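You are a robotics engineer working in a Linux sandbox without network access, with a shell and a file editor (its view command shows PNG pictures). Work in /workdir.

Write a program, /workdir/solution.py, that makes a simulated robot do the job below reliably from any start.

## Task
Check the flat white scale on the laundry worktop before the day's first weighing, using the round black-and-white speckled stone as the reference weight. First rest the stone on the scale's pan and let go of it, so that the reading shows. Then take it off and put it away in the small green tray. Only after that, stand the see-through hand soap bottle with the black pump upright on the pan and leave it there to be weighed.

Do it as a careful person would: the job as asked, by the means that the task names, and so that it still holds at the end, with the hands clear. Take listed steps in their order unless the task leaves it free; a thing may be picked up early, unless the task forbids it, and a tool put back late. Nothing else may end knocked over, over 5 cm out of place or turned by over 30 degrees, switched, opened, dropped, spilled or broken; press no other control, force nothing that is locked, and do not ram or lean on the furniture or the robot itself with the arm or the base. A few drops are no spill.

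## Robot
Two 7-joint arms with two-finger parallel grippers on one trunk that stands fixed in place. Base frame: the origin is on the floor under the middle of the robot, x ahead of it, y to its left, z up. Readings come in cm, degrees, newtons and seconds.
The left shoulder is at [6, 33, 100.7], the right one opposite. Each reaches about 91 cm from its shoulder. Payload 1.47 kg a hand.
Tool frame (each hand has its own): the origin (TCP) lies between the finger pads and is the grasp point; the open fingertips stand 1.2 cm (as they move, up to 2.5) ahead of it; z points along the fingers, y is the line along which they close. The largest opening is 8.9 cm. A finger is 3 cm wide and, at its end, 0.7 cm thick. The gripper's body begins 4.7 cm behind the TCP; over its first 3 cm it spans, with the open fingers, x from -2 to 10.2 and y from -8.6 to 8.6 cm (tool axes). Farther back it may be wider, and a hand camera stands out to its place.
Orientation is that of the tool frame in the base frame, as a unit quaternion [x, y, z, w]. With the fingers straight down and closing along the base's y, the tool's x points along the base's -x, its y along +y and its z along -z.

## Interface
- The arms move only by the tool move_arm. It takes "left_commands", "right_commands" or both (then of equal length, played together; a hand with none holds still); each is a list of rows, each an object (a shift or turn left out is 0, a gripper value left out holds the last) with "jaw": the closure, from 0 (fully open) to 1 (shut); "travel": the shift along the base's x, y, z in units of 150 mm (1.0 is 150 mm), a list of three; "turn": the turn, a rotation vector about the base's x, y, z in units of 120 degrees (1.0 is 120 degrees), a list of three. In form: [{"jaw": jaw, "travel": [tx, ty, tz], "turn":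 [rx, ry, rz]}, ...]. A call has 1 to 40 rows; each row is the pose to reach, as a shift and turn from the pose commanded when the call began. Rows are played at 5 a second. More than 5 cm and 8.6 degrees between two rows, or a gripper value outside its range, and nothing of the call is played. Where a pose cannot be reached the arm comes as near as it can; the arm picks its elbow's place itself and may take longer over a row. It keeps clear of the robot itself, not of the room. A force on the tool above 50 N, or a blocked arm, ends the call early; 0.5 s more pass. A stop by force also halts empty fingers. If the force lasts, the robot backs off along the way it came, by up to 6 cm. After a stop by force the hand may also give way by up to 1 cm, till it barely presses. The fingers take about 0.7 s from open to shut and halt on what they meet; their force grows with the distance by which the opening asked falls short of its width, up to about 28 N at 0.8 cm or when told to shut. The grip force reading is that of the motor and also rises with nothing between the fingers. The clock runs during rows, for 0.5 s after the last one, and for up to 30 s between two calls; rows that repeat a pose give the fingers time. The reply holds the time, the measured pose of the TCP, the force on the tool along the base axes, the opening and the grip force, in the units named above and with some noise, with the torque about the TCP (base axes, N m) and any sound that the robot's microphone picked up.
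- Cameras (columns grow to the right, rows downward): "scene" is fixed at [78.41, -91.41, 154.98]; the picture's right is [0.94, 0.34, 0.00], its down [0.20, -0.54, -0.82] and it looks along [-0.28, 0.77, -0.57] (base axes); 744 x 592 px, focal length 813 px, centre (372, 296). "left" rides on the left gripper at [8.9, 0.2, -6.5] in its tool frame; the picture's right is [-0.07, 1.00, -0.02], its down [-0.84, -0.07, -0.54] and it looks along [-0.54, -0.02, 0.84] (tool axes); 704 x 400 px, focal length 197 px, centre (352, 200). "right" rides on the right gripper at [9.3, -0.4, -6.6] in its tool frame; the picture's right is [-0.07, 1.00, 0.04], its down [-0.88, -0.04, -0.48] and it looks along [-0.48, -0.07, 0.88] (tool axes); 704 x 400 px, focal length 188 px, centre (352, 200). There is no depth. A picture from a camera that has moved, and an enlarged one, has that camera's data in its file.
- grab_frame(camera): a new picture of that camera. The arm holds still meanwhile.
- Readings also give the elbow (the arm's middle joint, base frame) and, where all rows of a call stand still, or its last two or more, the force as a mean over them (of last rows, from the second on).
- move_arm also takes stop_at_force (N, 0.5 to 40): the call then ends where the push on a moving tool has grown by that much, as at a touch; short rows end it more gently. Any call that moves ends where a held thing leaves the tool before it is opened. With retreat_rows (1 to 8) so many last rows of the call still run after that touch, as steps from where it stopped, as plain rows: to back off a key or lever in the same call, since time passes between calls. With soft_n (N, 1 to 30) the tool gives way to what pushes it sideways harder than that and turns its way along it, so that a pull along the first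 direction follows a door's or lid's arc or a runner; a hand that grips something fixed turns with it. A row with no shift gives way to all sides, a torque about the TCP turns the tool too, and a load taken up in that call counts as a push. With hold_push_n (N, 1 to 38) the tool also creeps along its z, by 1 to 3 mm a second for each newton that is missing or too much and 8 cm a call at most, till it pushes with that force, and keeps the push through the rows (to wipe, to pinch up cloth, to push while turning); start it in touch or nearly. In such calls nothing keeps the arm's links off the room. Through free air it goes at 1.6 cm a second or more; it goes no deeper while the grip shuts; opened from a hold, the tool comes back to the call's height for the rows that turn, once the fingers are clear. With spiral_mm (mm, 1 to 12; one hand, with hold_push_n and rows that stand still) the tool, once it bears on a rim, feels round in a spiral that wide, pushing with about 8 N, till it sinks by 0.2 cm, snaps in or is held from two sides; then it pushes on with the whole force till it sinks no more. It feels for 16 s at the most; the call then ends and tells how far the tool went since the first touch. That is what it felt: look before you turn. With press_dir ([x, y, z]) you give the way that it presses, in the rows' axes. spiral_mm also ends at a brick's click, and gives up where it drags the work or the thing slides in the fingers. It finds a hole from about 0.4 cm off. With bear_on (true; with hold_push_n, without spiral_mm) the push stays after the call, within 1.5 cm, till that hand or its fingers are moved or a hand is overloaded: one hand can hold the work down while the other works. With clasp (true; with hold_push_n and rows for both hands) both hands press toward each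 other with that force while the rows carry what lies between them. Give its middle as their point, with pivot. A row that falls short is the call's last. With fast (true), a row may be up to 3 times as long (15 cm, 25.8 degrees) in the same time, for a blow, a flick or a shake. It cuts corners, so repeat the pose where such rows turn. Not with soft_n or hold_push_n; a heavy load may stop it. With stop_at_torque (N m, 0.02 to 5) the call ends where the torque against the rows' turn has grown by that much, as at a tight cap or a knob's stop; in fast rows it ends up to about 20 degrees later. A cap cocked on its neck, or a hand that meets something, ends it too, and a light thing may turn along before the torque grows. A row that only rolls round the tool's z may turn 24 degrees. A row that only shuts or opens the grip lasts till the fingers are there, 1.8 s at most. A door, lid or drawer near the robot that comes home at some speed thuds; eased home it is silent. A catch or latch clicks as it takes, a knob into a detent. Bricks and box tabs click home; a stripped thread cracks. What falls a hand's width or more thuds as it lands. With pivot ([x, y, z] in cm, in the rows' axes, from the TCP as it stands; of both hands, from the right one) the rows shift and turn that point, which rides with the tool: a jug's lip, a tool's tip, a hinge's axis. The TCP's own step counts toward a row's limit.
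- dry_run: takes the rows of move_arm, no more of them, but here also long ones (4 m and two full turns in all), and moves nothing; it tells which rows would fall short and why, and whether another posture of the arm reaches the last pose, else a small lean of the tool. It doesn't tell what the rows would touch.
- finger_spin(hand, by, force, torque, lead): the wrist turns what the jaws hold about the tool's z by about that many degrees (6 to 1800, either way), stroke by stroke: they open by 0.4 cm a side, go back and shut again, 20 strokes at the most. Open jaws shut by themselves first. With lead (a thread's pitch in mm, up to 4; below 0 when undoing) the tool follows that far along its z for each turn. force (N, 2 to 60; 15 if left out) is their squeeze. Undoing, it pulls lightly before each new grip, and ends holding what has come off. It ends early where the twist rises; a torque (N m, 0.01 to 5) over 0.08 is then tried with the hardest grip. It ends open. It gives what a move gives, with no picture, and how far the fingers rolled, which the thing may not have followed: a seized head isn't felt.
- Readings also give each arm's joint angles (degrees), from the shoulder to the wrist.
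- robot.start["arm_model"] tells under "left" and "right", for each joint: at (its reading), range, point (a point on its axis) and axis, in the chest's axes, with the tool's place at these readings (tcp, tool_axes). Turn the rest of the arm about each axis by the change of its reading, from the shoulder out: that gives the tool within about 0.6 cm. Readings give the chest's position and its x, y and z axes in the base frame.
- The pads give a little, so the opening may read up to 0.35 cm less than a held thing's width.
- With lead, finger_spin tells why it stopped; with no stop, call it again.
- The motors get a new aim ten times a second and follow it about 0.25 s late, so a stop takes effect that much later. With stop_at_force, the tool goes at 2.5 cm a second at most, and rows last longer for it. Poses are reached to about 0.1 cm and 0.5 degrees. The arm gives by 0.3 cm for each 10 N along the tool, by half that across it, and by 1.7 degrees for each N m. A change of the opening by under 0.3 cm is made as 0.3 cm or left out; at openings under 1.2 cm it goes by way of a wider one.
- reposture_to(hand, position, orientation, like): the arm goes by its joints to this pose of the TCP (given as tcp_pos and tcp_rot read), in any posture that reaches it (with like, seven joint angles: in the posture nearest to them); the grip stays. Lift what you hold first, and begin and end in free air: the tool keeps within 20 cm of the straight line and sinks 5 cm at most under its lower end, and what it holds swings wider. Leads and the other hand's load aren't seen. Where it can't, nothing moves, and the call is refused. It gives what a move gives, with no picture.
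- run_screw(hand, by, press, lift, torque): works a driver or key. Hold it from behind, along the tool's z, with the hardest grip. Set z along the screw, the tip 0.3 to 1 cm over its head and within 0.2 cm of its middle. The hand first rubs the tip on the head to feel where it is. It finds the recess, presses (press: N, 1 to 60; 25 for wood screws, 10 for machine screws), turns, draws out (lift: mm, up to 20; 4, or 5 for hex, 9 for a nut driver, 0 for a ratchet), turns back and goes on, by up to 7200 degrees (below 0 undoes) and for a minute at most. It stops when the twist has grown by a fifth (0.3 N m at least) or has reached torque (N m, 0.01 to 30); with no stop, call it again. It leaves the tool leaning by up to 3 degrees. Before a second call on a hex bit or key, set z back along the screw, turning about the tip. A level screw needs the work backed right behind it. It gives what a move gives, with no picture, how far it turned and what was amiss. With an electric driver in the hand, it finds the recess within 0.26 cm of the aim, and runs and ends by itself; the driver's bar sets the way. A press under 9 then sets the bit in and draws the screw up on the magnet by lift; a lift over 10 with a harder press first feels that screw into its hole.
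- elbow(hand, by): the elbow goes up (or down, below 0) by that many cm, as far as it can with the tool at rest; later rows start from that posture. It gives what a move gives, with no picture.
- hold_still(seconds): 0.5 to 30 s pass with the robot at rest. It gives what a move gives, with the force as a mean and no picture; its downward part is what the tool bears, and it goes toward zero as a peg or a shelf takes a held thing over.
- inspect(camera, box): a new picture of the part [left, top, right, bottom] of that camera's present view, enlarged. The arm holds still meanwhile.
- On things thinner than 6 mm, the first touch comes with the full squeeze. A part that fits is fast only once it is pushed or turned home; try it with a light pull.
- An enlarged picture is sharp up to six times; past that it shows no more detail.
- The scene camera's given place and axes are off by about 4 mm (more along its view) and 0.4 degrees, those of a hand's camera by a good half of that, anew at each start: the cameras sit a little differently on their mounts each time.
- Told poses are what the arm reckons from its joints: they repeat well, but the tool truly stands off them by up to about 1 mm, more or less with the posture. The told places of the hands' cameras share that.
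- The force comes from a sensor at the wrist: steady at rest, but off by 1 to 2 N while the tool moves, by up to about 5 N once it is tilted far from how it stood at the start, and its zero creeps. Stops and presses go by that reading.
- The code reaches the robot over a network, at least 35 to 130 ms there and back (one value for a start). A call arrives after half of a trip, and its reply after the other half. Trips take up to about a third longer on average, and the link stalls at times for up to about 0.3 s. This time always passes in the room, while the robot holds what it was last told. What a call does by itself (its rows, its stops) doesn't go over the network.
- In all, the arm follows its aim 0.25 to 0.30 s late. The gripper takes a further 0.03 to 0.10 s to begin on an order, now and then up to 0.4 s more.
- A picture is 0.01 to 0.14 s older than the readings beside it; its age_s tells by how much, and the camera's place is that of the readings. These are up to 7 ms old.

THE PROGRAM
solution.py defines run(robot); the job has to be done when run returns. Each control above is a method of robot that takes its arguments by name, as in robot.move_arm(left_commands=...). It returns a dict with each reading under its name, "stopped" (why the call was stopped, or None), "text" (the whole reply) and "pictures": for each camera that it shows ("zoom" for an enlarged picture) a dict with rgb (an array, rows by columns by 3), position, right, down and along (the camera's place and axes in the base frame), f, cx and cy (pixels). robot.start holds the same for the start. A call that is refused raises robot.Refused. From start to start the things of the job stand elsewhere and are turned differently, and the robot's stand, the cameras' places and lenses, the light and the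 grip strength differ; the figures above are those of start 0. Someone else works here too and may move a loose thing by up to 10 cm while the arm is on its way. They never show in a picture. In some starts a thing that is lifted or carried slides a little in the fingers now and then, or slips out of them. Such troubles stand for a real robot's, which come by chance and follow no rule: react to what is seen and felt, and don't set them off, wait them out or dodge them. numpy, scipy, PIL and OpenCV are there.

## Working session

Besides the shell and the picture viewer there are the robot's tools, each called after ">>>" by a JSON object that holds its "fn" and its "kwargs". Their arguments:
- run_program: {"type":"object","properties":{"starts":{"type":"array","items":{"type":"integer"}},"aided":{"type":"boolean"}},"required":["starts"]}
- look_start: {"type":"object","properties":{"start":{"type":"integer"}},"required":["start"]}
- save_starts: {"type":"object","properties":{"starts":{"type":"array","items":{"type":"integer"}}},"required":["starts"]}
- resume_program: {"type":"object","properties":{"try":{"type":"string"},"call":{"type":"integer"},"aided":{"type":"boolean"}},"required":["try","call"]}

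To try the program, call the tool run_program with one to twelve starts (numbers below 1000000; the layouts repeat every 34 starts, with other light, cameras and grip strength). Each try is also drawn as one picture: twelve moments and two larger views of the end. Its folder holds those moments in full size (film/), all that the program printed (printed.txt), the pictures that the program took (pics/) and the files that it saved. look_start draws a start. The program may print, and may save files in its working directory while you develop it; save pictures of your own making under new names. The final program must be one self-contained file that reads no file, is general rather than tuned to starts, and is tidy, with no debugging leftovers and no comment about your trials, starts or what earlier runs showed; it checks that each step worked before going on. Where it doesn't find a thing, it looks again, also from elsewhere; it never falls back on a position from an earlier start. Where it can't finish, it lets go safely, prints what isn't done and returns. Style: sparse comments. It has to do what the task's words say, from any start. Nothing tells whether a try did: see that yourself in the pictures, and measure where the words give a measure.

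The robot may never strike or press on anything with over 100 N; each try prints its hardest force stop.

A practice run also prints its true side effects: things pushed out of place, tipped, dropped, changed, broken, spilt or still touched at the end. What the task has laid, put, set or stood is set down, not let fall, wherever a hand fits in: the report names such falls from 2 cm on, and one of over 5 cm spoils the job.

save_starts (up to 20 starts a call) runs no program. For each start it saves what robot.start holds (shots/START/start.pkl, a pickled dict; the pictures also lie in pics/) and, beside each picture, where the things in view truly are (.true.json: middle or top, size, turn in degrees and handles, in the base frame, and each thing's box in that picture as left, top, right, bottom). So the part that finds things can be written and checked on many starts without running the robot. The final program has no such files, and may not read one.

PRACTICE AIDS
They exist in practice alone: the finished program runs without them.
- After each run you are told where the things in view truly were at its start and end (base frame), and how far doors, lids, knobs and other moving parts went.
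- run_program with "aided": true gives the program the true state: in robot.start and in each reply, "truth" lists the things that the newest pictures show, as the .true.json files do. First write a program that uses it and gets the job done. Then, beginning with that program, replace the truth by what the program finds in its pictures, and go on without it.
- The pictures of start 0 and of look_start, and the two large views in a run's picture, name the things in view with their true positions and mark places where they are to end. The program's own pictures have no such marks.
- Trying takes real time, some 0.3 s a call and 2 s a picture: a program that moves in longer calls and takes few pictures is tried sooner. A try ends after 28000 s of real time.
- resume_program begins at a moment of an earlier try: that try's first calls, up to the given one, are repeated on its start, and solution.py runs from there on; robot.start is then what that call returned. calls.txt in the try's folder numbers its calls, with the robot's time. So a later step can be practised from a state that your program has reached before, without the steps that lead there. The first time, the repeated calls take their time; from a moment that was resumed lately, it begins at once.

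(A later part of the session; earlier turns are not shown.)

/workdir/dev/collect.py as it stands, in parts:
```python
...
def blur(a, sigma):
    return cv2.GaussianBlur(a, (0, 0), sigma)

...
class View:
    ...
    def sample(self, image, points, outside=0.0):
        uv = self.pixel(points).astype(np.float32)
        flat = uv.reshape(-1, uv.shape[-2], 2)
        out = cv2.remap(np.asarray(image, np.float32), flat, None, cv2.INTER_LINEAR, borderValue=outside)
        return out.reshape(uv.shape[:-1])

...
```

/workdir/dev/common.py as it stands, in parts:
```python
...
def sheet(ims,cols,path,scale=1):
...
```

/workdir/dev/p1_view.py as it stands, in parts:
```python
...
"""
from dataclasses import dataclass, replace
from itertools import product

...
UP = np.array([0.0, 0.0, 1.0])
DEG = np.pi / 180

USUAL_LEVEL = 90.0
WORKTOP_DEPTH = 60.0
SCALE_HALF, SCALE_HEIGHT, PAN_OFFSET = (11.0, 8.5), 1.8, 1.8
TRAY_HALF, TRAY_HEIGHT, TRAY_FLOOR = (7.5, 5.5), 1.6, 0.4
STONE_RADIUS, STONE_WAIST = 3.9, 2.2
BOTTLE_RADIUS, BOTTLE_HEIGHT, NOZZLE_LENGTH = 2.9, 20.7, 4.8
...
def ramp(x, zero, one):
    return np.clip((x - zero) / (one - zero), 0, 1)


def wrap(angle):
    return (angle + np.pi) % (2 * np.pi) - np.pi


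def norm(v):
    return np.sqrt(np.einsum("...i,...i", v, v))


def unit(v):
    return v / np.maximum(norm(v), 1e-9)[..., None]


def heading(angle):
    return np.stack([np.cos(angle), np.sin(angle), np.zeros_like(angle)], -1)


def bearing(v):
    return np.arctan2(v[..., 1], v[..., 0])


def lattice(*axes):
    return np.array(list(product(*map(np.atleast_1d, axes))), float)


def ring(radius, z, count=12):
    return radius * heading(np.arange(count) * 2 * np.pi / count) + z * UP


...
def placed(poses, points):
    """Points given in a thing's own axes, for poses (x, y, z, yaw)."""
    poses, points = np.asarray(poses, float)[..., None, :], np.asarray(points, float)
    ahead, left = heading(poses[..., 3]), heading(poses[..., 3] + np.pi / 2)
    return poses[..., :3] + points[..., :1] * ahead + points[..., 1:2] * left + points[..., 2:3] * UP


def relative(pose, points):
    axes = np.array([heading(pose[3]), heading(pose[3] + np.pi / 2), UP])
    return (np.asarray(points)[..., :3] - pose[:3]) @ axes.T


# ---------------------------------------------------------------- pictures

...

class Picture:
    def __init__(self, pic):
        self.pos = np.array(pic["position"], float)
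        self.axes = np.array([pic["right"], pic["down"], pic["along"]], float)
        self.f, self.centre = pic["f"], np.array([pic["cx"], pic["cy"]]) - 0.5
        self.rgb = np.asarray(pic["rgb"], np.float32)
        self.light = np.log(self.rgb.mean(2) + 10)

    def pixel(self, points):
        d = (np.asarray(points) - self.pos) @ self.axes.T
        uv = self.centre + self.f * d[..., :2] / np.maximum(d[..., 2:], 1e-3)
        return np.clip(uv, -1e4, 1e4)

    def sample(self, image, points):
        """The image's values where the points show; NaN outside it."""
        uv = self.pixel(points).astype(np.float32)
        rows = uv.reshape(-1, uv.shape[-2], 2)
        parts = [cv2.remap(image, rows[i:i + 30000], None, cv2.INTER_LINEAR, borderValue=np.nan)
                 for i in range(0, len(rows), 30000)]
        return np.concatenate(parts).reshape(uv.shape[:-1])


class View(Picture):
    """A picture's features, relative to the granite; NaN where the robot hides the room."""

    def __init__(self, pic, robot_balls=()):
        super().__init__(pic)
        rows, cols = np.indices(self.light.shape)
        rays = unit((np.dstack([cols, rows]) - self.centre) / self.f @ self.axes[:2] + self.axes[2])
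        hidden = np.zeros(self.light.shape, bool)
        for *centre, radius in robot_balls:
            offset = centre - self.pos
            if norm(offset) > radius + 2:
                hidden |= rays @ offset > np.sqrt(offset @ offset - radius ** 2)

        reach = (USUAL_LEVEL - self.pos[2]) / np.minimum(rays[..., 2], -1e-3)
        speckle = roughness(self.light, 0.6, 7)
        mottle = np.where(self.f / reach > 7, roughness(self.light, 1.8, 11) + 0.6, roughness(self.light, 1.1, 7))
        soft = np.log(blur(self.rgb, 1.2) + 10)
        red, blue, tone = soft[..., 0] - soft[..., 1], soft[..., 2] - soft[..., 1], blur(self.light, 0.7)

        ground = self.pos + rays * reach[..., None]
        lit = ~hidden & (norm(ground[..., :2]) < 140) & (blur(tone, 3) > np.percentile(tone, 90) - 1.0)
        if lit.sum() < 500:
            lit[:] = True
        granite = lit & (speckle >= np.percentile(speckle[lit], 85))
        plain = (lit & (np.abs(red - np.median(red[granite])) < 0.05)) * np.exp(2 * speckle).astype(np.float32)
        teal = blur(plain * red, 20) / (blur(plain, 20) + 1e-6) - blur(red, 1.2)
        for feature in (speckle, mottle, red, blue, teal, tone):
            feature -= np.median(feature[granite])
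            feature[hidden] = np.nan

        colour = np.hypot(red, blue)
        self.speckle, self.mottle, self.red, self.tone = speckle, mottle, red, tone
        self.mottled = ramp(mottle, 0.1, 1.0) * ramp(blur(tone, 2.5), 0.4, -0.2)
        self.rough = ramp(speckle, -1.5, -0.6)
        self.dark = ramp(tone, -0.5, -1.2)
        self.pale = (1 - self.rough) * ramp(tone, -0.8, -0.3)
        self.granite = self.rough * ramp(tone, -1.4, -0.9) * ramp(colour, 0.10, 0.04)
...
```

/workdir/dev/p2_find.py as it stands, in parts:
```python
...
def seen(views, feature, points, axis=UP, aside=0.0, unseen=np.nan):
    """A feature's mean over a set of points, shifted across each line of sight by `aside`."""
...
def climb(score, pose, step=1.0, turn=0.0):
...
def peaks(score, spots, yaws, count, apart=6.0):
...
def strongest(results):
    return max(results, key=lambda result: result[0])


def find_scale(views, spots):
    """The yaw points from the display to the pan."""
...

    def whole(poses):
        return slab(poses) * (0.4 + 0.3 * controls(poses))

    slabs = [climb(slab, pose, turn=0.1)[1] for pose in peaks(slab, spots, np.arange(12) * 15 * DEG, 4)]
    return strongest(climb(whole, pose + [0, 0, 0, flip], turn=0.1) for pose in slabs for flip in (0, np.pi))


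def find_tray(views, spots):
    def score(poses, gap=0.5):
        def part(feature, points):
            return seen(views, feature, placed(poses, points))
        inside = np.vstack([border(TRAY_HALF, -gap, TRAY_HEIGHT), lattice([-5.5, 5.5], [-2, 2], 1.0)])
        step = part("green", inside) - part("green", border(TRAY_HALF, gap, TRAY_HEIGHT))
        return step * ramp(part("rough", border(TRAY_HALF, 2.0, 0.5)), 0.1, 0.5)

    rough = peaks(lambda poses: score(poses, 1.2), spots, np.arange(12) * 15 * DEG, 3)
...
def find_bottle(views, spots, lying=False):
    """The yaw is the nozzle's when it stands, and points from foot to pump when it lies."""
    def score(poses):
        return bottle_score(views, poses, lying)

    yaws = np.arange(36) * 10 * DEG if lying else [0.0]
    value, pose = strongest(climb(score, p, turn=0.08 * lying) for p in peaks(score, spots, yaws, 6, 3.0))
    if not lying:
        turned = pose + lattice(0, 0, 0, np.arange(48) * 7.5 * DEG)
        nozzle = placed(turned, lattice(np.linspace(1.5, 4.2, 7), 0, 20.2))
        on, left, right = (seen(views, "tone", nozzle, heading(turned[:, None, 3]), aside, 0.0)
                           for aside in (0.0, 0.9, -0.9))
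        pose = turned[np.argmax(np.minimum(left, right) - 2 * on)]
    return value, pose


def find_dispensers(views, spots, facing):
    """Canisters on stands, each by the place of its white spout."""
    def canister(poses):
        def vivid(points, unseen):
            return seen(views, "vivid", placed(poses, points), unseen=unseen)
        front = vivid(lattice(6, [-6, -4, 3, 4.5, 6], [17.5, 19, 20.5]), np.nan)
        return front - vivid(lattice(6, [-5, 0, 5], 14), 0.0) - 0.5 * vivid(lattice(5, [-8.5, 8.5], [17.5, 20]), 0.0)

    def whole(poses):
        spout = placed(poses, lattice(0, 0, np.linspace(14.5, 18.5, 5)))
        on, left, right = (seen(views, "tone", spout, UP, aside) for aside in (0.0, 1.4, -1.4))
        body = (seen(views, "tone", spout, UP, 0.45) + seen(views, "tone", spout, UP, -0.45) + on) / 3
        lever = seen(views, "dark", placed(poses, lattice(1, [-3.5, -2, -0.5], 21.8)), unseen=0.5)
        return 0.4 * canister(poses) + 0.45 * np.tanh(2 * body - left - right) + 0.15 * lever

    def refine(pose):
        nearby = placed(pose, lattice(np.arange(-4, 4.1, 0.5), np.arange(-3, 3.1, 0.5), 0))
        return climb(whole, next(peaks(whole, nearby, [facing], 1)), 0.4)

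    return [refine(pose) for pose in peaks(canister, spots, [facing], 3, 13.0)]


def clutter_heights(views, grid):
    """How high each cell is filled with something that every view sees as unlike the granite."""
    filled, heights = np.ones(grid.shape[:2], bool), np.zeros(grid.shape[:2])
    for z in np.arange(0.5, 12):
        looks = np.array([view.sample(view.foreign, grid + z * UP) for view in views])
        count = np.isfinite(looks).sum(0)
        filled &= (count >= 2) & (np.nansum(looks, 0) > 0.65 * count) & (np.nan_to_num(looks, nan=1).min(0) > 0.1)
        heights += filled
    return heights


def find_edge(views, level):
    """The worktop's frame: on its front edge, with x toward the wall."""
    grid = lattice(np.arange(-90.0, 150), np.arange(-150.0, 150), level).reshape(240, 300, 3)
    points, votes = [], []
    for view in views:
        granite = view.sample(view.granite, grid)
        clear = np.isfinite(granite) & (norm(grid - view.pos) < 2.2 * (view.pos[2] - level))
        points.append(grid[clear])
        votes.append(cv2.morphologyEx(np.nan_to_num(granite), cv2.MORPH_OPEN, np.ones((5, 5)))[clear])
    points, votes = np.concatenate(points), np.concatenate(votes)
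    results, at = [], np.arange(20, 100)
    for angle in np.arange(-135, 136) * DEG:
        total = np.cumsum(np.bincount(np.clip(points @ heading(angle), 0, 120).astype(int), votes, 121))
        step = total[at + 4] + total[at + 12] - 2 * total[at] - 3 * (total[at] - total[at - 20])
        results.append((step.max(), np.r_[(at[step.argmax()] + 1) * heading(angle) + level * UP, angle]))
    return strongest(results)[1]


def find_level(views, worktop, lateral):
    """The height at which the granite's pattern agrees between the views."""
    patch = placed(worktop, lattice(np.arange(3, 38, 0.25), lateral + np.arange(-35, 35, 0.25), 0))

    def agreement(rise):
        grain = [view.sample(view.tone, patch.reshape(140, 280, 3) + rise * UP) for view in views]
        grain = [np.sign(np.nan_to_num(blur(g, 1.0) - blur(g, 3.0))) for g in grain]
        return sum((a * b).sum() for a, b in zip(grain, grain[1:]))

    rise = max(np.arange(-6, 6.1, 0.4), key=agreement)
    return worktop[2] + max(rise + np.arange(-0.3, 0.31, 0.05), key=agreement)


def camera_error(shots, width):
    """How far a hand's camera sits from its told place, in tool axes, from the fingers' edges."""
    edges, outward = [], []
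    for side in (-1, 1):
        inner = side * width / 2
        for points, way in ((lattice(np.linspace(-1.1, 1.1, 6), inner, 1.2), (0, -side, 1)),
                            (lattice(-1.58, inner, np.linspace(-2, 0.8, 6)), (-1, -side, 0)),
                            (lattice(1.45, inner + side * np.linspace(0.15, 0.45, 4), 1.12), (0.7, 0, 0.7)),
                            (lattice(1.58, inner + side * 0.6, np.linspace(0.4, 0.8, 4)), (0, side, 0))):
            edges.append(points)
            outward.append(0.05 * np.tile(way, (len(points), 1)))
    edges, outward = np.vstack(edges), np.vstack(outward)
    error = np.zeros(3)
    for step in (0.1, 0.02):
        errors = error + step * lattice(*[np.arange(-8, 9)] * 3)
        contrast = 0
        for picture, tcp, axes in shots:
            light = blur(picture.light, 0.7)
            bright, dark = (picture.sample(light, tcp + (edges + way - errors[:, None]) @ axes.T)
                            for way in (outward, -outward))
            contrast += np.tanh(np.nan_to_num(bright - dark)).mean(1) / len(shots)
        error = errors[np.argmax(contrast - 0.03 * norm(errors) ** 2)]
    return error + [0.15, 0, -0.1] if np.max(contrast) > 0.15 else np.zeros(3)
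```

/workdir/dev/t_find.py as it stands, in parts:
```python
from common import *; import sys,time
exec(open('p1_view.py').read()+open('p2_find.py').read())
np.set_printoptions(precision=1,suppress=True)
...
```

```bash
cd /workdir/dev && cp p1_view.py p1_old.py && cp p2_find.py p2_old.py && python - <<'EOF'
s=open('p1_view.py').read()
s=s.replace("from dataclasses import dataclass, replace\n","from collections import namedtuple\n")
s=s.replace('''USUAL_LEVEL = 90.0
''','''OPEN, REACH = 8.9, 64.2
USUAL_LEVEL = 90.0
''')
s=s.replace('''class Picture:
    def __init__(self, pic):
        self.pos = np.array(pic["position"], float)
''','''class Picture:
    def __init__(self, pic, robot_balls=(), error=0.0):
        self.pos = np.array(pic["position"], float) + error
''')
s=s.replace('''        self.light = np.log(self.rgb.mean(2) + 10)
''','''        self.light = np.log(self.rgb.mean(2) + 10)
        rows, cols = np.indices(self.light.shape)
        self.rays = unit((np.dstack([cols, rows]) - self.centre) / self.f @ self.axes[:2] + self.axes[2])
        self.hidden = np.zeros(self.light.shape, bool)
        for *centre, radius in robot_balls:
            offset = centre - self.pos
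            if norm(offset) > radius + 2:
                self.hidden |= self.rays @ offset > np.sqrt(offset @ offset - (radius + 0.3) ** 2)
''')
a=s.index("    def __init__(self, pic, robot_balls=()):"); b=s.index("        reach = (USUAL_LEVEL")
s=s[:a]+"    def __init__(self, *source):\n        super().__init__(*source)\n"+s[b:]
s=s.replace("np.minimum(rays[..., 2]","np.minimum(self.rays[..., 2]").replace("self.pos + rays *","self.pos + self.rays *").replace("~hidden &","~self.hidden &").replace("feature[hidden]","feature[self.hidden]")
open('p1_view.py','w').write(s)
s=open('p2_find.py').read()
a=s.index("    value, pose = strongest(climb(score, p, turn=0.08"); b=s.index("def find_dispensers")
s=s[:a]+"    return strongest(climb(score, pose, turn=0.08 * lying) for pose in peaks(score, spots, yaws, 6, 3.0))\n\n\n"+s[b:]
s=s.replace('''"""The yaw is the nozzle's when it stands, and points from foot to pump when it lies."""''','''"""When it lies, the yaw points from its foot to the pump."""''')
open('p2_find.py','w').write(s)
EOF
cat > p3_arm.py <<'EOF'


# ---------------------------------------------------------------- the room and the arms
# A tool pose is (x, y, z, azimuth, tilt): the fingers point down and lean by the tilt toward the
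# azimuth, which is also the camera's side. Moving bodies are sets of balls (x, y, z, radius).

class Setback(Exception):
    pass


NO_LOAD = np.zeros((0, 4))
CAMERA, WRIST = np.array([9.1, 0.0, -6.5]), np.array([-7.6, 0.0, -24.7])


def balls(centres, radius):
    return np.concatenate([centres, np.broadcast_to(radius, centres.shape[:-1])[..., None]], -1)


def tool_axes(poses):
    ahead, cos, sin = heading(poses[..., 3]), np.cos(poses[..., 4:]), np.sin(poses[..., 4:])
    return np.stack([ahead * cos + UP * sin, np.cross(ahead, UP), ahead * sin - UP * cos], -2)


def shifted(poses, ahead=0.0, left=0.0, up=0.0):
    return np.concatenate([placed(poses, [[ahead, left, up]])[..., 0, :], poses[..., 3:]], -1)


def finger_tip(width):
    return np.sqrt(5.5 ** 2 - (width / 2 - 0.9) ** 2) - 3.0


def hand_balls(width):
    pad, tip = width / 2, finger_tip(width)
    half = np.vstack([lattice([-1.1, 0, 1.1], pad + 0.35, tip - 0.4, 0.4),
                      lattice([-0.8, 0.8], pad + 0.6, [tip - 1.4, tip - 2.9], 0.75),
                      [(0, pad + 0.9, tip - 4.5, 1.6), (0, pad / 2 + 4.3, -5.2, 1.8), (0, 7, -7.2, 1.7),
                       (0, 3, -7.8, 2.6), (0, 2.5, -12.5, 3.8)]])
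    middle = [(0, 0, -7.8, 2.6), (-3, 0, -11, 2.6), (9.8, 0, -8.2, 2.7), (6.5, 0, -11, 1.8),
              (0, 0, -18, 4.8), (0, 0, -25.5, 5.2), (*WRIST, 6.5)]
    return np.vstack([half, half * [1, -1, 1, 1], middle])


def solid(pose, low, high, rounding=0.0):
    """A box between two corners in a pose's own axes, with its upright edges rounded."""
    low, high = np.array(low, float), np.array(high, float)
    return np.r_[placed(pose, [(low + high) / 2])[0], pose[3]], (high - low) / 2 - rounding * (1 - UP), rounding


def column(pose, radius, bottom, top):
    return solid(pose, (-radius, -radius, bottom), (radius, radius, top), radius)


def gap(body, pose, half, rounding):
    def distance(a, b):
        return np.sqrt(np.maximum(a, 0) ** 2 + np.maximum(b, 0) ** 2) + np.minimum(np.maximum(a, b), 0)

    x, y, z = np.moveaxis(np.abs(relative(pose, body)) - half, -1, 0)
    return (distance(distance(x, y) - rounding, z) - body[..., 3]).min(-1)


class Room:
    def __init__(self, worktop):
        self.worktop, self.things, self.lying = worktop, {}, False
        self.dispensers, self.clutter = [], []

    def solids(self, without=None):
        parts = [solid(self.worktop, (-1, -300, -90), (WORKTOP_DEPTH, 300, 0)),
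                 solid(self.worktop, (WORKTOP_DEPTH - 5, -300, 0), (100, 300, 200)),
                 solid(self.worktop, (10, -300, 52), (100, 300, 200))]  # wall cabinets with a door ajar
        for spout in self.dispensers:
            parts += [solid(spout, (-1.5, -1.8, 13), (8, 1.8, 21), 1.5), solid(spout, (-0.5, -5, 20.5), (2.5, 2, 23)),
                      solid(spout, (4.5, -8.8, 0), (30, 8.8, 40))]
        return parts + self.clutter + [part for name in self.things if name != without for part in self.shape(name)]

    def shape(self, name):
        pose = self.things[name]
        if name == "scale":
            (a, b), top = SCALE_HALF, SCALE_HEIGHT
            return [solid(pose, (-a, -b, -5), (a, b, top), 2.0)]
        if name == "tray":
            (a, b), top = TRAY_HALF, TRAY_HEIGHT
            return [solid(pose + [0, 0, 0, flip], low, (a, b, top))
                    for flip in (0, np.pi) for low in ((a - 0.6, -b, -5), (-a, b - 0.6, -5))]
        if name == "stone":
            return [column(pose, STONE_RADIUS + 0.3, -5, 2 * STONE_WAIST)]
        if self.lying:
            return [solid(pose, (0, -4, -5), (BOTTLE_HEIGHT, 4, 7))]
        return [column(pose, BOTTLE_RADIUS + 0.6, -5, 19), column(pose, NOZZLE_LENGTH + 0.3, 18.5, BOTTLE_HEIGHT + 0.5)]

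    def grounded(self, points):
        """The points dropped onto the scale, the tray's floor or the worktop."""
        points = np.array(points, float)
        points[..., 2] = self.worktop[2]
        for name, half, height in (("scale", SCALE_HALF, SCALE_HEIGHT), ("tray", TRAY_HALF, TRAY_FLOOR)):
            if name in self.things:
                points[..., 2] += height * (np.abs(relative(self.things[name], points)[..., :2]) < half).all(-1)
        return points

    def seat(self, target):
        return self.grounded(placed(self.things[target], [[PAN_OFFSET * (target == "scale"), 0, 0]])[0])

    def spots(self, centre, radius, step):
        spots = placed(self.worktop, lattice(np.arange(0, WORKTOP_DEPTH - 6, step), np.arange(-150, 150, step), 0))
        return spots[norm(spots[:, :2] - centre[:2]) < radius]


class Arm:
    def __init__(self, robot, side):
        self.robot, self.side, self.load, self.camera_error = robot, side, NO_LOAD, np.zeros(3)
        start = robot.start
        self.shoulder = np.add(start["chest position"], start["arm_model"][side]["point"][0])
        roll = start[f"{side}_joint angles"][6] * DEG
        self.read(start, bearing(start[f"{side}_tcp_pos"] - self.shoulder) - roll)

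    def read(self, reply, azimuth):
        self.axes = Rotation.from_quat(reply[f"{self.side}_tcp_rot"]).as_matrix().T
        azimuth += wrap(bearing(self.axes[1]) + np.pi / 2 - azimuth)
        self.pose = np.r_[reply[f"{self.side}_tcp_pos"], azimuth, np.arctan2(self.axes[0, 2], -self.axes[2, 2])]
        self.width, self.force = reply[f"{self.side}_grip_width"], np.array(reply[f"{self.side}_contact_force"])

    def body(self, poses, width, load):
        axes, hand = tool_axes(poses), np.vstack([hand_balls(width), load])
        span = poses[..., :3] + WRIST @ axes - self.shoulder
        along = np.clip(norm(span) / 2 - 172 / norm(span), -29, 29)[..., None]
        upper = along * unit(span) + np.sqrt(29.8 ** 2 - along ** 2) * unit(UP - unit(span) * unit(span)[..., 2:])
        links = np.stack([upper * 0.6] + [upper + (span - upper) * k for k in (0, 0.25, 0.5, 0.75)], -2)
        return np.concatenate([balls(self.shoulder + links + 2 * UP, [8, 9, 8, 7, 6.5]),
                               balls(poses[..., None, :3] + hand[:, :3] @ axes, hand[:, 3])], -2)

    def risk(self, poses, solids, width=OPEN, load=NO_LOAD):
        """A cost of nearness to things and to the arm's limits, and by how much either is overstepped."""
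        body = self.body(poses, width, load)
        gaps = np.stack([gap(body, *part) for part in solids], -1)
        tool = poses[..., :3] - self.shoulder
        wrist = tool + WRIST @ tool_axes(poses)
        twist = np.abs(poses[..., 3] - bearing(tool))
        room = np.minimum(norm(wrist[..., :2]) + 5, np.minimum(norm(wrist), norm(tool[..., :2]))) - 23
        excess = np.max([-gaps.min(-1), norm(wrist) - REACH, -room, 10 * (twist - 170 * DEG)], 0).clip(0)
        strain = 3 * ramp(norm(wrist), REACH - 6, REACH) ** 2 + 4 * ramp(room, 10, 0) ** 2
        strain += 0.3 * twist ** 2 * (1 + 2 * np.abs(poses[..., 4]))
        return 6 * (ramp(gaps, 4, 0) ** 3).sum(-1) + strain + 25 * excess, excess

    def route(self, goal, solids, ceiling):
        """A way to the goal by two via poses that keeps a load's underside below the ceiling if it can."""
        def price(vias):
            nodes = np.insert(vias, [0, 2], [self.pose, goal], 1)
            legs = np.diff(nodes, axis=1)
            poses = nodes[:, :3, None] + legs[:, :, None] * np.linspace(0, 1, 10)[:, None]
            cost, excess = self.risk(poses, solids, self.width, self.load)
            if len(self.load):
                underside = poses[..., 2] + ((self.load[:, :3] @ tool_axes(poses))[..., 2] - self.load[:, 3]).min(-1)
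                cost += 2 * np.tanh((underside - ceiling).clip(0) / 2)
            lengths = norm(legs * [1, 1, 1, 12, 12])
            total = ((lengths + lengths ** 2 / 50) * (1 + cost.mean(-1))).sum(-1) + cost.max((1, 2))
            return total + 100 * excess.max((1, 2)), excess.reshape(len(vias), -1)

        straight = self.pose + (goal - self.pose) * lattice([0, 0.33], [0.67, 1])[..., None]
        outward = unit((self.pose[:3] + goal[:3] - 2 * self.shoulder) * (1 - UP))
        vias = np.vstack([straight + np.r_[out * outward + up * UP, 0, 0]
                          for out in (0, -8, 8) for up in (0, 2.5, 7, 14, 24)])
        random = np.random.default_rng(0)
        for size in (5, 4, 3, 2, 1, 0.5):
            best = vias[np.argsort(price(vias)[0])[:3]]
            vias = np.vstack([best, *(best + size * random.normal(size=(12, 3, 2, 5)) * [1, 1, 0.6, 0.04, 0.02])])
        total, excess = price(vias)
        excess = excess[total.argmin()]
        if excess.max() > max(excess[0], excess[-1]) + 0.5:
            raise Setback("no clear way for the arm")
        return [*vias[total.argmin()], goal]

    def commands(self, poses):
        rows, last = [], np.array([0, 0, 0, 1.0])
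        for pose in poses:
            quat = Rotation.from_matrix(tool_axes(pose).T @ self.axes).as_quat()
            last = quat if quat @ last >= 0 else -quat
            turn = 2 * np.arctan2(norm(last[:3]), last[3]) * unit(last[:3])
            rows.append({"travel": ((pose - self.pose)[:3] / 15).tolist(), "turn": (turn / (120 * DEG)).tolist()})
        return {f"{self.side}_commands": rows}

    def divided(self, path, step, turn):
        poses = [self.pose]
        for node in path:
            leg = node - poses[-1]
            count = int(max(norm(leg[:3]) / step, norm(leg[3:]) / turn)) + 1
            poses += list(np.linspace(poses[-1], node, count + 1)[1:])
        return poses[1:]

    def reaches(self, path):
        return "short" not in self.robot.dry_run(**self.commands(self.divided(path, 20, 35 * DEG)))["text"]

    def follow(self, path, step=3.5, touch=None):
        """With `touch` (N) it stops at that force, and tells whether it did."""
        poses = self.divided(path, step, 7.5 * DEG)
        guard = {"stop_at_force": touch} if touch else {}
        for first in range(0, len(poses), 40):
            part = poses[first:first + 40]
            reply = self.robot.move_arm(**self.commands(part), **guard)
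            self.read(reply, part[len(part) // 2][3])
            if reply["stopped"] and touch:
                return True
            if reply["stopped"] or norm((self.pose - part[-1]) * [1, 1, 1, 12, 12]) > 1.0:
                raise Setback(reply["stopped"] or "the arm fell short")
        return False

    def grip(self, width):
        jaws = np.clip(1 - np.linspace(self.width, width, 5)[1:] / OPEN, 0, 1).tolist()
        rows = [{"jaw": jaw} for jaw in jaws + jaws[-1:]]
        self.read(self.robot.move_arm(**{f"{self.side}_commands": rows}), self.pose[3])
EOF
cat > p4_job.py <<'EOF'


# ---------------------------------------------------------------- the job

FINDERS = {"scale": (find_scale, 0.4), "tray": (find_tray, 0.4), "bottle": (find_bottle, 0.3), "stone": (find_stone, 0.3)}
SHAPES = {
    "stone": balls(ring(STONE_RADIUS - STONE_WAIST, STONE_WAIST, 6), STONE_WAIST),
    "bottle": np.vstack([balls(ring(2.2, 1.0, 8), 1.0), lattice(0, 0, [4, 8, 12], 3.3), [(0, 0, 18.5, 2.0)],
                         balls(ring(NOZZLE_LENGTH - 1, 19.8, 10), 1.0)]),
}

# `height` is the grip's above the thing's foot; `tilt` and `retreat` (ahead, left, up) hold where it is set down.
Hold = namedtuple("Hold", "height tilt retreat load")
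Grasp = namedtuple("Grasp", "pose approach width hold")


def hold_of(name, height, tilt):
    axes = tool_axes(np.array([0, 0, 0, 0, tilt]))
    load = balls((SHAPES[name][:, :3] - height * UP) @ axes.T, SHAPES[name][:, 3])
    return Hold(height, tilt, 7 * UP if name == "stone" else -10 * axes[2], load)


class Job:
    def __init__(self, robot):
        self.robot, self.arms, self.arm = robot, [Arm(robot, "left"), Arm(robot, "right")], None
        self.scene_error, self.hold, self.way_out = np.zeros(3), None, None
        self.failed, self.false_stones = [], []
        views = {name: View(pic, self.robot_balls()) for name, pic in robot.start["pictures"].items()}
        self.room = Room(find_edge(views.values(), USUAL_LEVEL))
        for name in FINDERS:
            self.find(name, [views["scene"]], self.room.spots(np.zeros(3), 120, 2.0))

    def robot_balls(self):
        return np.vstack([arm.body(arm.pose, arm.width, arm.load) for arm in self.arms])

    def scene_view(self):
        return View(self.robot.grab_frame(camera="scene")["pictures"]["scene"], self.robot_balls(), self.scene_error)

    def hand_view(self):
        pic = self.robot.grab_frame(camera=self.arm.side)["pictures"][self.arm.side]
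        return View(pic, self.robot_balls(), self.arm.camera_error @ self.arm.axes)

    def close_up(self, point, radius):
        pic = self.robot.start["pictures"][self.arm.side]
        mounted = Rotation.from_quat(self.robot.start[f"{self.arm.side}_tcp_rot"])
        at_start = mounted.apply(self.arm.axes @ (point - self.arm.pose[:3])) + self.robot.start[f"{self.arm.side}_tcp_pos"]
        size = np.array(pic["rgb"].shape[1::-1])
        half = size * min(pic["f"] * radius / norm(at_start - pic["position"]) / size[1], 0.49)
        centre = np.clip(Picture(pic).pixel(at_start), half + 1, size - half - 1)
        zoom = self.robot.inspect(camera=self.arm.side, box=np.r_[centre - half, centre + half].astype(int).tolist())
        return Picture(zoom["pictures"]["zoom"], self.robot_balls(), self.arm.camera_error @ self.arm.axes)

    def find(self, name, views, spots):
        finder, needed = FINDERS[name]
        if name in SHAPES:
            spots = self.room.grounded(spots)
        for place in self.false_stones if name == "stone" else []:
            spots = spots[norm(spots - place[:3]) > 6]
        score, pose = finder(views, spots)
        lying = name == "bottle" and score < needed
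        if lying:
            score, pose = finder(views, spots, lying)
        if score >= needed:
            self.room.things[name] = pose
            self.room.lying = lying if name == "bottle" else self.room.lying
        return score >= needed

    def track(self, name, views):
        """How far the thing is from where it was last seen; None if it doesn't show near there."""
        before = self.room.things[name]
        if self.find(name, views, self.room.spots(before, 14, 1.0)):
            return norm((self.room.things[name] - before)[:2])
        return None

    def travel(self, goal, held=None):
        path = self.arm.route(goal, self.room.solids(held), self.room.worktop[2] + 4)
        if not self.arm.reaches(path):
            raise Setback("the way is out of the arm's reach")
        self.arm.follow(path, 2.0 if held else 3.5)

    def engage(self, arm):
        """Park the other arm, and turn this one's camera away from the robot."""
        idle, high = next(other for other in self.arms if other is not arm), self.room.worktop[2] + 30
        outward = np.sign(idle.shoulder[1]) * 30 * DEG
        parked = np.r_[idle.shoulder + 27 * heading(outward) + 21 * UP, outward, 0]
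        if self.arm:
            self.travel(parked)
        else:
            parked[3] += idle.pose[3] - bearing(idle.pose[:3] - idle.shoulder)
            idle.follow([shifted(idle.pose, up=max(high - idle.pose[2], 0)), parked])
        raised = shifted(arm.pose, up=max(high - 1 - arm.pose[2], 0))
        arm.follow([raised, np.r_[raised[:3], bearing(raised[:3] - arm.shoulder), 0]])
        self.arm = arm

    def look_at(self, point, distance, tilt, azimuth=None):
        """Bring the point into the part of the hand's picture that the fingers leave free."""
        radial = bearing(point - self.arm.shoulder)
        azimuth = self.arm.pose[3] if azimuth is None else radial + wrap(azimuth - radial)
        options = lattice(np.arange(-8, 9) * 15 * DEG, np.arange(-1, 3) * 10 * DEG, np.arange(-1, 2) * 10 * DEG, [0.9, 1, 1.15])
        poses = np.c_[np.zeros((len(options), 3)), options[:, :2] + [radial, tilt]]
        sight = tool_axes(poses - np.outer(options[:, 2] + 20 * DEG, [0, 0, 0, 0, 1]))[:, 2]
        poses[:, :3] = point - distance * options[:, 3:] * sight - CAMERA @ tool_axes(poses)
        cost, excess = self.arm.risk(poses, self.room.solids())
        cost += 1.5 * (poses[:, 3] - azimuth) ** 2 + 20 * ((options[:, 1] - options[:, 2]) ** 2 + options[:, 2] ** 2)
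        cost += 40 * (options[:, 3] - 1) ** 2
        for _ in range(8):
            best = cost.argmin()
            if excess[best] == 0 and self.arm.reaches([poses[best]]):
                return self.travel(poses[best])
            cost += 10 * ramp(norm(poses[:, 3:] - poses[best, 3:]), 0.4, 0)
        raise Setback("no place to look from")

    def survey(self, margin=12):
        """Look along the worktop for its height, the things of the job and what stands in the way."""
        room = self.room
        laterals = [relative(room.worktop, place)[1] for place in room.things.values() or [self.arm.shoulder]]
        own = relative(room.worktop, self.arm.shoulder)[1]
        low, high = np.clip([min(laterals) - margin, max(laterals) + margin], own - 90, own + 90)
        points = placed(room.worktop, lattice(25, np.linspace(low, high, max(4, int((high - low) / 22) + 1)), 0))
        if norm(points[-1] - self.arm.pose[:3]) < norm(points[0] - self.arm.pose[:3]):
            points = points[::-1]
        shots = []
        for point in points:
            self.look_at(point, 45, 48 * DEG, room.worktop[3])
            shots.append((self.hand_view(), self.arm.pose[:3], self.arm.axes))
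        error = camera_error(shots, self.arm.width)
        self.arm.camera_error = self.arm.camera_error + error
        for view, _, axes in shots:
            view.pos += error @ axes
        views, scene = [shot[0] for shot in shots], self.scene_view()

        room.worktop = find_edge(views + [scene], find_level(views, room.worktop, (low + high) / 2))
        spots = room.spots(points.mean(0), (high - low) / 2 + 30, 2.0)
        missing = [name for name in FINDERS if not self.find(name, views, spots)]
        if "scale" not in missing:
            score, pose = find_scale([scene], room.spots(room.things["scale"], 5, 1.0))
            self.scene_error += (room.things["scale"] - pose)[:3] * (score > FINDERS["scale"][1])
        return missing

    def prepare(self):
        places = np.array([pose[:3] for pose in self.room.things.values()] or [self.room.worktop[:3]])
        self.engage(min(self.arms, key=lambda arm: np.median(norm(places - arm.shoulder))))
        print("missing", self.survey())


def run(robot):
    job = Job(robot)
    job.prepare()
    pose = job.room.things["stone"]
    job.look_at(pose[:3], 21, 20 * DEG)
    views = [job.hand_view(), job.scene_view()]
    job.track("stone", views)
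    pose = job.room.things["stone"]
    middle, pictures = job.arm.pose, []
    for left in (-2.5, 2.5):
        job.arm.follow([shifted(middle, left=left)])
        pictures.append(job.close_up(pose[:3], 8.5))
    stone_outline(*pictures, pose)
    job.look_at(job.room.things["bottle"][:3] + 10 * UP, 29, 58 * DEG)
    job.track("bottle", [job.hand_view(), job.scene_view()])
EOF
cat > spy.py <<'EOF'


# ======== dev only
import pickle as _pk, time as _tm, traceback as _tb
np.set_printoptions(precision=1,suppress=True,linewidth=200)
_N=dict(scale='bench scale',tray='trinket tray',stone='massage stone',bottle='hand soap bottle')
_T={}; _L=[]; _ALL={}; _LOG=open('log.txt','w'); _S=dict(t=0); _J=[]
def _log(*a): print('%5.1f'%_S['t'],*a,file=_LOG,flush=True)
def _deg(p): return np.r_[p[:3],np.degrees(p[3:])]
def _note(r):
    for t in r.get('truth',[]):
        o=_T.get(t['name']); _T[t['name']]=t; _ALL[(t['name'],tuple(np.round(np.array(t.get('centre',t.get('top')))/3)))]=t
        if o and t['name'] in _N.values() and (norm(np.subtract(o['centre'],t['centre']))>.15 or abs(o['tilt']-t['tilt'])>1): _log('   TRUE',t['name'],t['centre'],t['yaw'],t['tilt'],t['foot_top_z'])
class _Spy:
    def __init__(s,r): s._r=r; s.start=r.start; s.Refused=r.Refused; _note(r.start)
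    def __getattr__(s,n):
        def f(**k):
            r=getattr(s._r,n)(**k); _S['t']=r.get('time',_S['t']); _note(r)
            side='left' if 'left_commands' in k else 'right'
            if n=='move_arm': _log('move',side[0],len(k[side+'_commands']),np.array(r[side+'_tcp_pos']),'F',r[side+'_contact_force'],'w',r[side+'_grip_width'],'q',np.array(r[side+'_joint angles']).astype(int),(r['stopped'] or '')[:110])
            if n=='dry_run' and 'short' in r['text']: _log('dry',r['text'][:200])
            return r
        return f
_pi=Picture.__init__
def _pinit(s,pic,robot_balls=(),error=0.0):
    _pi(s,pic,robot_balls,error)
    if len(robot_balls):
        s.id=len(_L); _L.append(dict(pic=pic,balls=robot_balls,pos=s.pos,T=dict(_T),by=[f.name for f in _tb.extract_stack()[-5:-1]]))
Picture.__init__=_pinit
_F=[]
def _wrapf(name,f):
    def g(views,spots,*a):
        v,p=f(views,spots,*a); t=_T.get(_N[name]); _F.append((name,[w.id for w in views],spots,a,v,p))
        _log('find',name,a,[w.id for w in views],'%.2f'%v,_deg(p),'err %s'%np.round(p[:3]-[*t['centre'][:2],t['foot_top_z'][0]],2).tolist() if t else ''); return v,p
    return g
for _k,(_f,*_n) in list(FINDERS.items()): FINDERS[_k]=(_wrapf(_k,_f),*_n)
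_so=stone_outline
def stone_outline(a,b,p):
    v,rim=_so(a,b,p); t=_T.get(_N['stone']); w=np.ptp(rim@heading(np.arange(18)*10*DEG).T,axis=0); c=(rim.max(0)+rim.min(0))/2; _F.append(('rim',[a.id,b.id],p,(),v,rim))
    _log('outline %.2f w %.2f %.2f'%(v,w.min(),w.max()),c,np.round(c-t['centre'],2).tolist() if t else ''); return v,rim
_ji=Job.__init__
def _jinit(s,r): _J.append(s); _ji(s,r)
Job.__init__=_jinit
_rt=Arm.route
def _route(s,goal,*a):
    _log('route',_deg(s.pose),'->',_deg(goal)); return _rt(s,goal,*a)
Arm.route=_route
_run=run
def run(robot):
    try: _run(_Spy(robot))
    finally:
        room=vars(_J[0].room) if _J and hasattr(_J[0],'room') else None
        _pk.dump(dict(L=_L,F=_F,truth=list(_ALL.values()),room=room),open('spy.pkl','wb')); _log('cpu',_tm.process_time())
EOF
cat > build.sh <<'EOF'
#!/bin/bash
cd /workdir/dev; cat p1_view.py p2_find.py p3_arm.py p4_job.py > sol.py
if [ "$1" = final ]; then cp sol.py ../solution.py; else cat sol.py spy.py > ../solution.py; fi
python -c "import sol" && wc -l ../solution.py
EOF
chmod +x build.sh; ./build.sh; df -h /workdir | tail -1
```

```text
806 ../solution.py
/dev/vda        252G  2.3G   79G   3% /
```

>>> {"fn": "run_program", "kwargs": {"starts": [0], "aided": true}}

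```text
start 0: the program ran to its end; ended at 30 s after 33 calls; force stops 0; side effects: none; picture: runs/012_start0/film.png
truly, at the start (base frame, cm): massage stone middle [56.3, -9.3, 92.3], turned -44.0 degrees; bench scale pan top [66.0, -30.9, 91.9], turned -96.0 degrees; trinket tray middle [75.6, -12.0, 90.9], turned 76.0 degrees; hand soap bottle middle [66.4, -49.9, 99.2], turned -51.0 degrees; hand soap pump middle [65.9, -50.7, 110.1], slid to -0.0 (shut 0.0, open 1.1); bench scale tare button middle [55.1, -35.3, 92.0], slid to -0.0 (shut 0.0, open 0.2); refill beaker middle [57.0, -61.1, 93.8], turned 84.0 degrees; bench scale middle [64.2, -30.7, 91.0], turned -96.0 degrees
truly, at the end (base frame, cm): massage stone middle [56.3, -9.3, 92.3], turned -44.0 degrees; bench scale pan top [66.0, -30.9, 91.9], turned -96.0 degrees; trinket tray middle [75.6, -12.0, 90.9], turned 76.0 degrees; hand soap bottle middle [66.4, -49.9, 99.2], turned -51.0 degrees; hand soap pump middle [65.9, -50.7, 110.1], slid to -0.0 (shut 0.0, open 1.1); refill beaker middle [57.0, -61.1, 93.8], turned 84.0 degrees; bench scale tare button middle [55.1, -35.3, 92.0], slid to -0.0 (shut 0.0, open 0.2); shampoo canister tap middle [77.8, -64.6, 111.5], turned to 0.0 degrees (shut 0.0, open 90.0); refill beaker middle [55.0, -81.0, 93.8], turned 84.0 degrees; bench scale middle [64.2, -30.7, 91.0], turned -96.0 degrees; shower gel canister tap middle [75.7, -84.5, 111.5], turned to 0.0 degrees (shut 0.0, open 90.0)
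truly, parts that move: hand soap pump slides from 0 (shut) to 11 (open) mm: -0 at the start, -0 to -0 on the way, -0 at the end; bench scale tare button slides from 0 (shut) to 2 (open) mm: -0 at the start, -0 to -0 on the way, -0 at the end; shampoo canister tap turns from 0 (shut) to 90 (open) degrees: 0 at the start, 0 to 0 on the way, 0 at the end; shower gel canister tap turns from 0 (shut) to 90 (open) degrees: 0 at the start, 0 to 0 on the way, 0 at the end; laundry unit third top drawer slides from 0 (shut) to 390 (open) mm: 43.1 at the start, 43.1 to 43.1 on the way, 43.1 at the end
missing []
```

```bash
cd /workdir && cat $(ls -d runs/* | tail -1)/log.txt | cut -c1-200
```

```text
  0.0 find scale () [0] 0.74 [ 63.3 -30.   90.   -3.2] err [-0.88, 0.68, -0.1]
  0.0 find tray () [0] 0.67 [ 74.7 -12.7  90.   76.3] err [-0.93, -0.67, -0.1]
  0.0 find bottle () [0] 1.00 [ 66.4 -49.9  90.    0. ] err [-0.02, -0.01, -0.1]
  0.0 find stone () [0] 0.77 [55.8 -9.8 90.   0. ] err [-0.52, -0.47, -0.1]
  4.5 move l 15 [ 29.4  46.5 121.7] F [-0.1, -0.2, 0.1] w 8.89 q [  11  -35  -22  102  -13  110 -109] 
  9.8 move r 24 [ 36.  -39.2 119.8] F [0.1, -0.1, -0.2] w 8.89 q [-13 -26   1 103   0 103   0] 
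  9.8 route [ 36.  -39.2 119.8 -11.7   0. ] -> [ 44.9 -58.  118.6 -10.5  48. ]
 12.6 move r 10 [ 44.9 -58.  118.7] F [1.3, -0.3, 1.7] w 8.89 q [-15 -34 -18 130  13  38 -32] 
 12.6 route [ 44.9 -58.  118.7 -10.3  47.9] -> [ 52.1 -43.5 122.1   7.6  38. ]
 14.9 move r 7 [ 52.1 -43.4 122. ] F [0.0, -0.7, 1.0] w 8.89 q [ -7 -24  -8 114  13  55 -28] 
 14.9 route [ 52.1 -43.4 122.    7.4  38.1] -> [ 48.9 -18.8 118.6  -4.1  48. ]
 17.7 move r 9 [ 48.9 -18.9 118.6] F [0.6, -1.1, 1.4] w 8.89 q [ -9 -39  26 133   0  37  22] 
 17.7 route [ 48.9 -18.9 118.6  -3.9  48. ] -> [ 51.5  -4.  118.6  11.4  48. ]
 19.8 move r 6 [ 51.5  -3.9 118.7] F [0.1, -1.1, 1.5] w 8.89 q [-11 -23  41 119  -2  33  24] 
 19.8 find scale () [3, 4, 5, 6] 0.83 [ 64.1 -30.9  89.9  -4.7] err [-0.07, -0.19, -0.25]
 19.8 find tray () [3, 4, 5, 6] 0.74 [ 75.3 -12.3  89.9  76.2] err [-0.31, -0.27, -0.25]
 19.8 find bottle () [3, 4, 5, 6] 0.78 [ 66.9 -50.1  89.9   0. ] err [0.54, -0.2, -0.25]
 19.8 find stone () [3, 4, 5, 6] 0.63 [56.4 -9.8 89.9  0. ] err [0.07, -0.48, -0.25]
 19.8 route [ 51.5  -3.9 118.7  11.5  47.7] -> [ 50.1 -10.9 101.6   9.8  20. ]
 23.2 move r 6 [ 50.1 -10.9 101.5] F [-0.2, -0.5, 0.9] w 8.89 q [ -7 -12  34 127   1  44  16] 
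 23.2 find stone () [8, 9] 0.81 [56.2 -9.3 89.9  0. ] err [-0.06, -0.01, -0.25]
 24.4 move r 1 [ 50.5 -13.3 101.5] F [0.1, -0.4, 1.0] w 8.89 q [ -7 -14  31 128   3  43  12] 
 25.4 move r 2 [ 49.7  -8.5 101.6] F [0.3, -0.7, 0.5] w 8.89 q [ -7 -10  37 124  -1  45  21] 
 25.4 outline 0.77 w 7.09 8.48 [56.1 -9.2 92. ] [-0.24, 0.07, -0.25]
 25.4 route [ 49.7  -8.5 101.6   9.7  20.1] -> [ 50.3 -54.3 111.5  14.3  58. ]
 29.5 move r 15 [ 50.3 -54.3 111.5] F [0.0, -1.0, 1.5] w 8.89 q [ 12 -31 -42 135  38  31 -74] 
 29.5 find bottle () [12, 13] 0.76 [ 67.  -50.1  89.9   0. ] err [0.64, -0.23, -0.25]
 29.5 cpu 4.538163492
```

```bash
cd /workdir/dev && cat > rp.py <<'EOF'
from common import *; import sys,time
from sol import *
np.set_printoptions(precision=1,suppress=True,linewidth=200)
N=dict(scale='bench scale',tray='trinket tray',stone='massage stone',bottle='hand soap bottle')
def runs(pat='*'): return sorted(os.path.dirname(f) for f in glob.glob(f'/workdir/runs/{pat}/spy.pkl'))
def spy(d):
    if isinstance(d,int): d=runs(f'*_start{d}')[-1]
    return pickle.load(open(d+'/spy.pkl','rb'))
def view(o,i,cls=None):
    l=o['L'][i]; return (cls or View)(l['pic'],l['balls'],l['pos']-l['pic']['position'])
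def shown(v):
    im=v.rgb.astype(np.uint8).copy(); e=cv2.Canny(v.hidden.astype(np.uint8)*255,50,100)>0; im[e]=(255,0,0); return im
def survey_ids(o):
    out=[]
    for f in o['F']:
        if f[0]=='scale' and len(f[1])>=3 and f[1] not in out: out.append(f[1])
    return out
if __name__=='__main__':
    o=spy(int(sys.argv[1])); ids=list(map(int,sys.argv[2:]))
    sheet([cv2.resize(im,None,fx=400/im.shape[0],fy=400/im.shape[0],interpolation=cv2.INTER_AREA) for im in [shown(view(o,i,Picture)) for i in ids]],2,'a.png',.8)
EOF
python rp.py 0 3 4 5 6 10 11
```

```text
(no output)
```

View /workdir/dev/a.png

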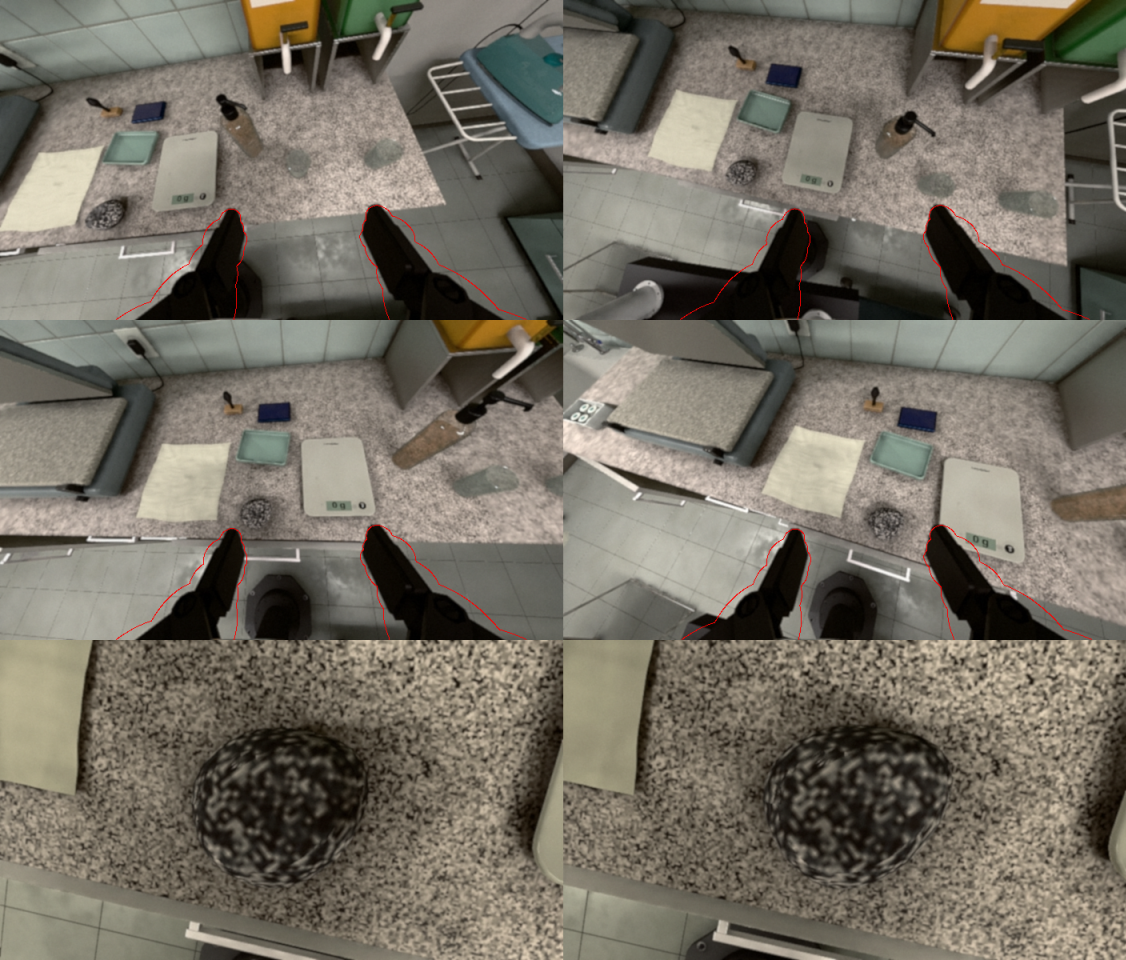

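```bash
cd /workdir/dev && python - <<'EOF'
s=open('p2_find.py').read()
a=s.index("def find_level"); b=s.index("def camera_error")
s=s[:a]+'''def grain(view, worktop, lateral, rise=0.0):
    """The granite's pattern as if seen from above, four cells to the cm."""
    cells = np.dstack([*np.meshgrid(np.arange(3, 38, 0.25), lateral + np.arange(-35, 35, 0.25)), np.full((280, 140), rise)])
    tone = view.sample(view.tone, placed(worktop, cells))
    return np.sign(np.nan_to_num(blur(tone, 1.0) - blur(tone, 3.0)))


def find_level(views, worktop, lateral):
    def agreement(rise):
        patterns = [grain(view, worktop, lateral, rise) for view in views]
        return sum((a * b).sum() for a, b in zip(patterns, patterns[1:]))

    rise = max(np.arange(-6, 6.1, 0.4), key=agreement)
    return worktop[2] + max(rise + np.arange(-0.3, 0.31, 0.05), key=agreement)


def scene_error(scene, views, worktop, lateral):
    """The shift that makes the scene camera agree with the hand's views."""
    pattern = sum(grain(view, worktop, lateral) for view in views)
    match = cv2.matchTemplate(pattern, grain(scene, worktop, lateral)[18:-18, 18:-18], cv2.TM_CCORR)
    _, best, _, at = cv2.minMaxLoc(match)
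    shift = placed(worktop, [np.r_[np.subtract(at, 18) / 4, 0]])[0] - worktop[:3]
    return shift * (best > 4 * match.std())


'''+s[b:]
a=s.index("def clutter_heights"); b=s.index("def find_edge")
s=s[:a]+'''def find_clutter(views, grid, free):
    """Patches that every view sees as unlike the granite, as (pose, half size, height)."""
    filled, heights = free.copy(), np.zeros(free.shape)
    for z in np.arange(0.5, 12):
        looks = np.array([view.sample(view.foreign, grid + z * UP) for view in views])
        count = np.isfinite(looks).sum(0)
        filled &= (count >= 2) & (np.nansum(looks, 0) > 0.65 * count) & (np.nan_to_num(looks, nan=1).min(0) > 0.1)
        heights += filled
    count, labels = cv2.connectedComponents(cv2.medianBlur(np.uint8(heights > 0), 5))
    patches = []
    for patch in (labels == label for label in range(1, count)):
        if patch.sum() >= 25:
            centre, size, angle = cv2.minAreaRect(np.float32(grid[patch][:, :2]))
            patches.append((np.r_[centre, grid[0, 0, 2], angle * DEG], np.divide(size, 2), np.percentile(heights[patch], 80)))
    return patches


'''+s[b:]
a=s.index("    def whole(poses):\n        spout"); b=s.index("def find_clutter")
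s=s[:a]+'''    def whole(poses):
        spout = placed(poses, lattice(0, 0, np.linspace(14.5, 18.5, 5)))
        on = sum(seen(views, "tone", spout, UP, aside) for aside in (-0.45, 0.0, 0.45)) / 3
        beside = sum(seen(views, "tone", spout, UP, aside) for aside in (-1.4, 1.4)) / 2
        lever = seen(views, "dark", placed(poses, lattice(1, [-3.5, -2, -0.5], 21.8)), unseen=0.5)
        return np.sqrt(canister(poses).clip(0)) * (0.2 + 0.6 * np.tanh(2 * (on - beside)) + 0.2 * lever)

    def refine(pose):
        nearby = placed(pose, lattice(np.arange(-4, 4.1, 0.5), np.arange(-3, 3.1, 0.5), 0))
        return climb(whole, next(peaks(whole, nearby, [facing], 1)), 0.4)

    return [refine(pose) for pose in peaks(canister, spots, [facing], 3, 13.0)]


'''+s[b:]
open('p2_find.py','w').write(s)
EOF
./build.sh; cat > t_map.py <<'EOF'
from rp import *
ims=[]
for s in sys.argv[1:]:
    o=spy(int(s)); ids=survey_ids(o)[0]; V=[view(o,i) for i in ids]; W=o['room']['worktop']; T=o['L'][ids[-1]]['T']
    lat=relative(W,T['bench scale']['centre'])[1]
    sc=View(o['L'][ids[-1]+1]['pic'],o['L'][ids[-1]+1]['balls'])
    D=find_dispensers(V,placed(W,lattice(np.arange(16,50,1.5),lat+np.arange(-80,61,1.5),0)),W[3]); taps=[t['centre'] for t in o['truth'] if t['name'].endswith('tap')]
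    print(s,'scene',scene_error(sc,V,W,lat),[(round(float(v),2),min([relative(p,t)[:2] for t in taps] or [np.ones(2)*99],key=norm)) for v,p in D])
    for v in V[:2]: ims.append(np.uint8(np.nan_to_num(v.foreign)*255))
sheet(ims,2,'a.png')
EOF
python t_map.py 0
```

```text
824 ../solution.py
0 scene [ 0.9 -1.1  0. ] [(0.78, array([ 0.5, -1.4])), (0.56, array([ 0.4, -1.7])), (0.31, array([20.9, 13.3]))]
```

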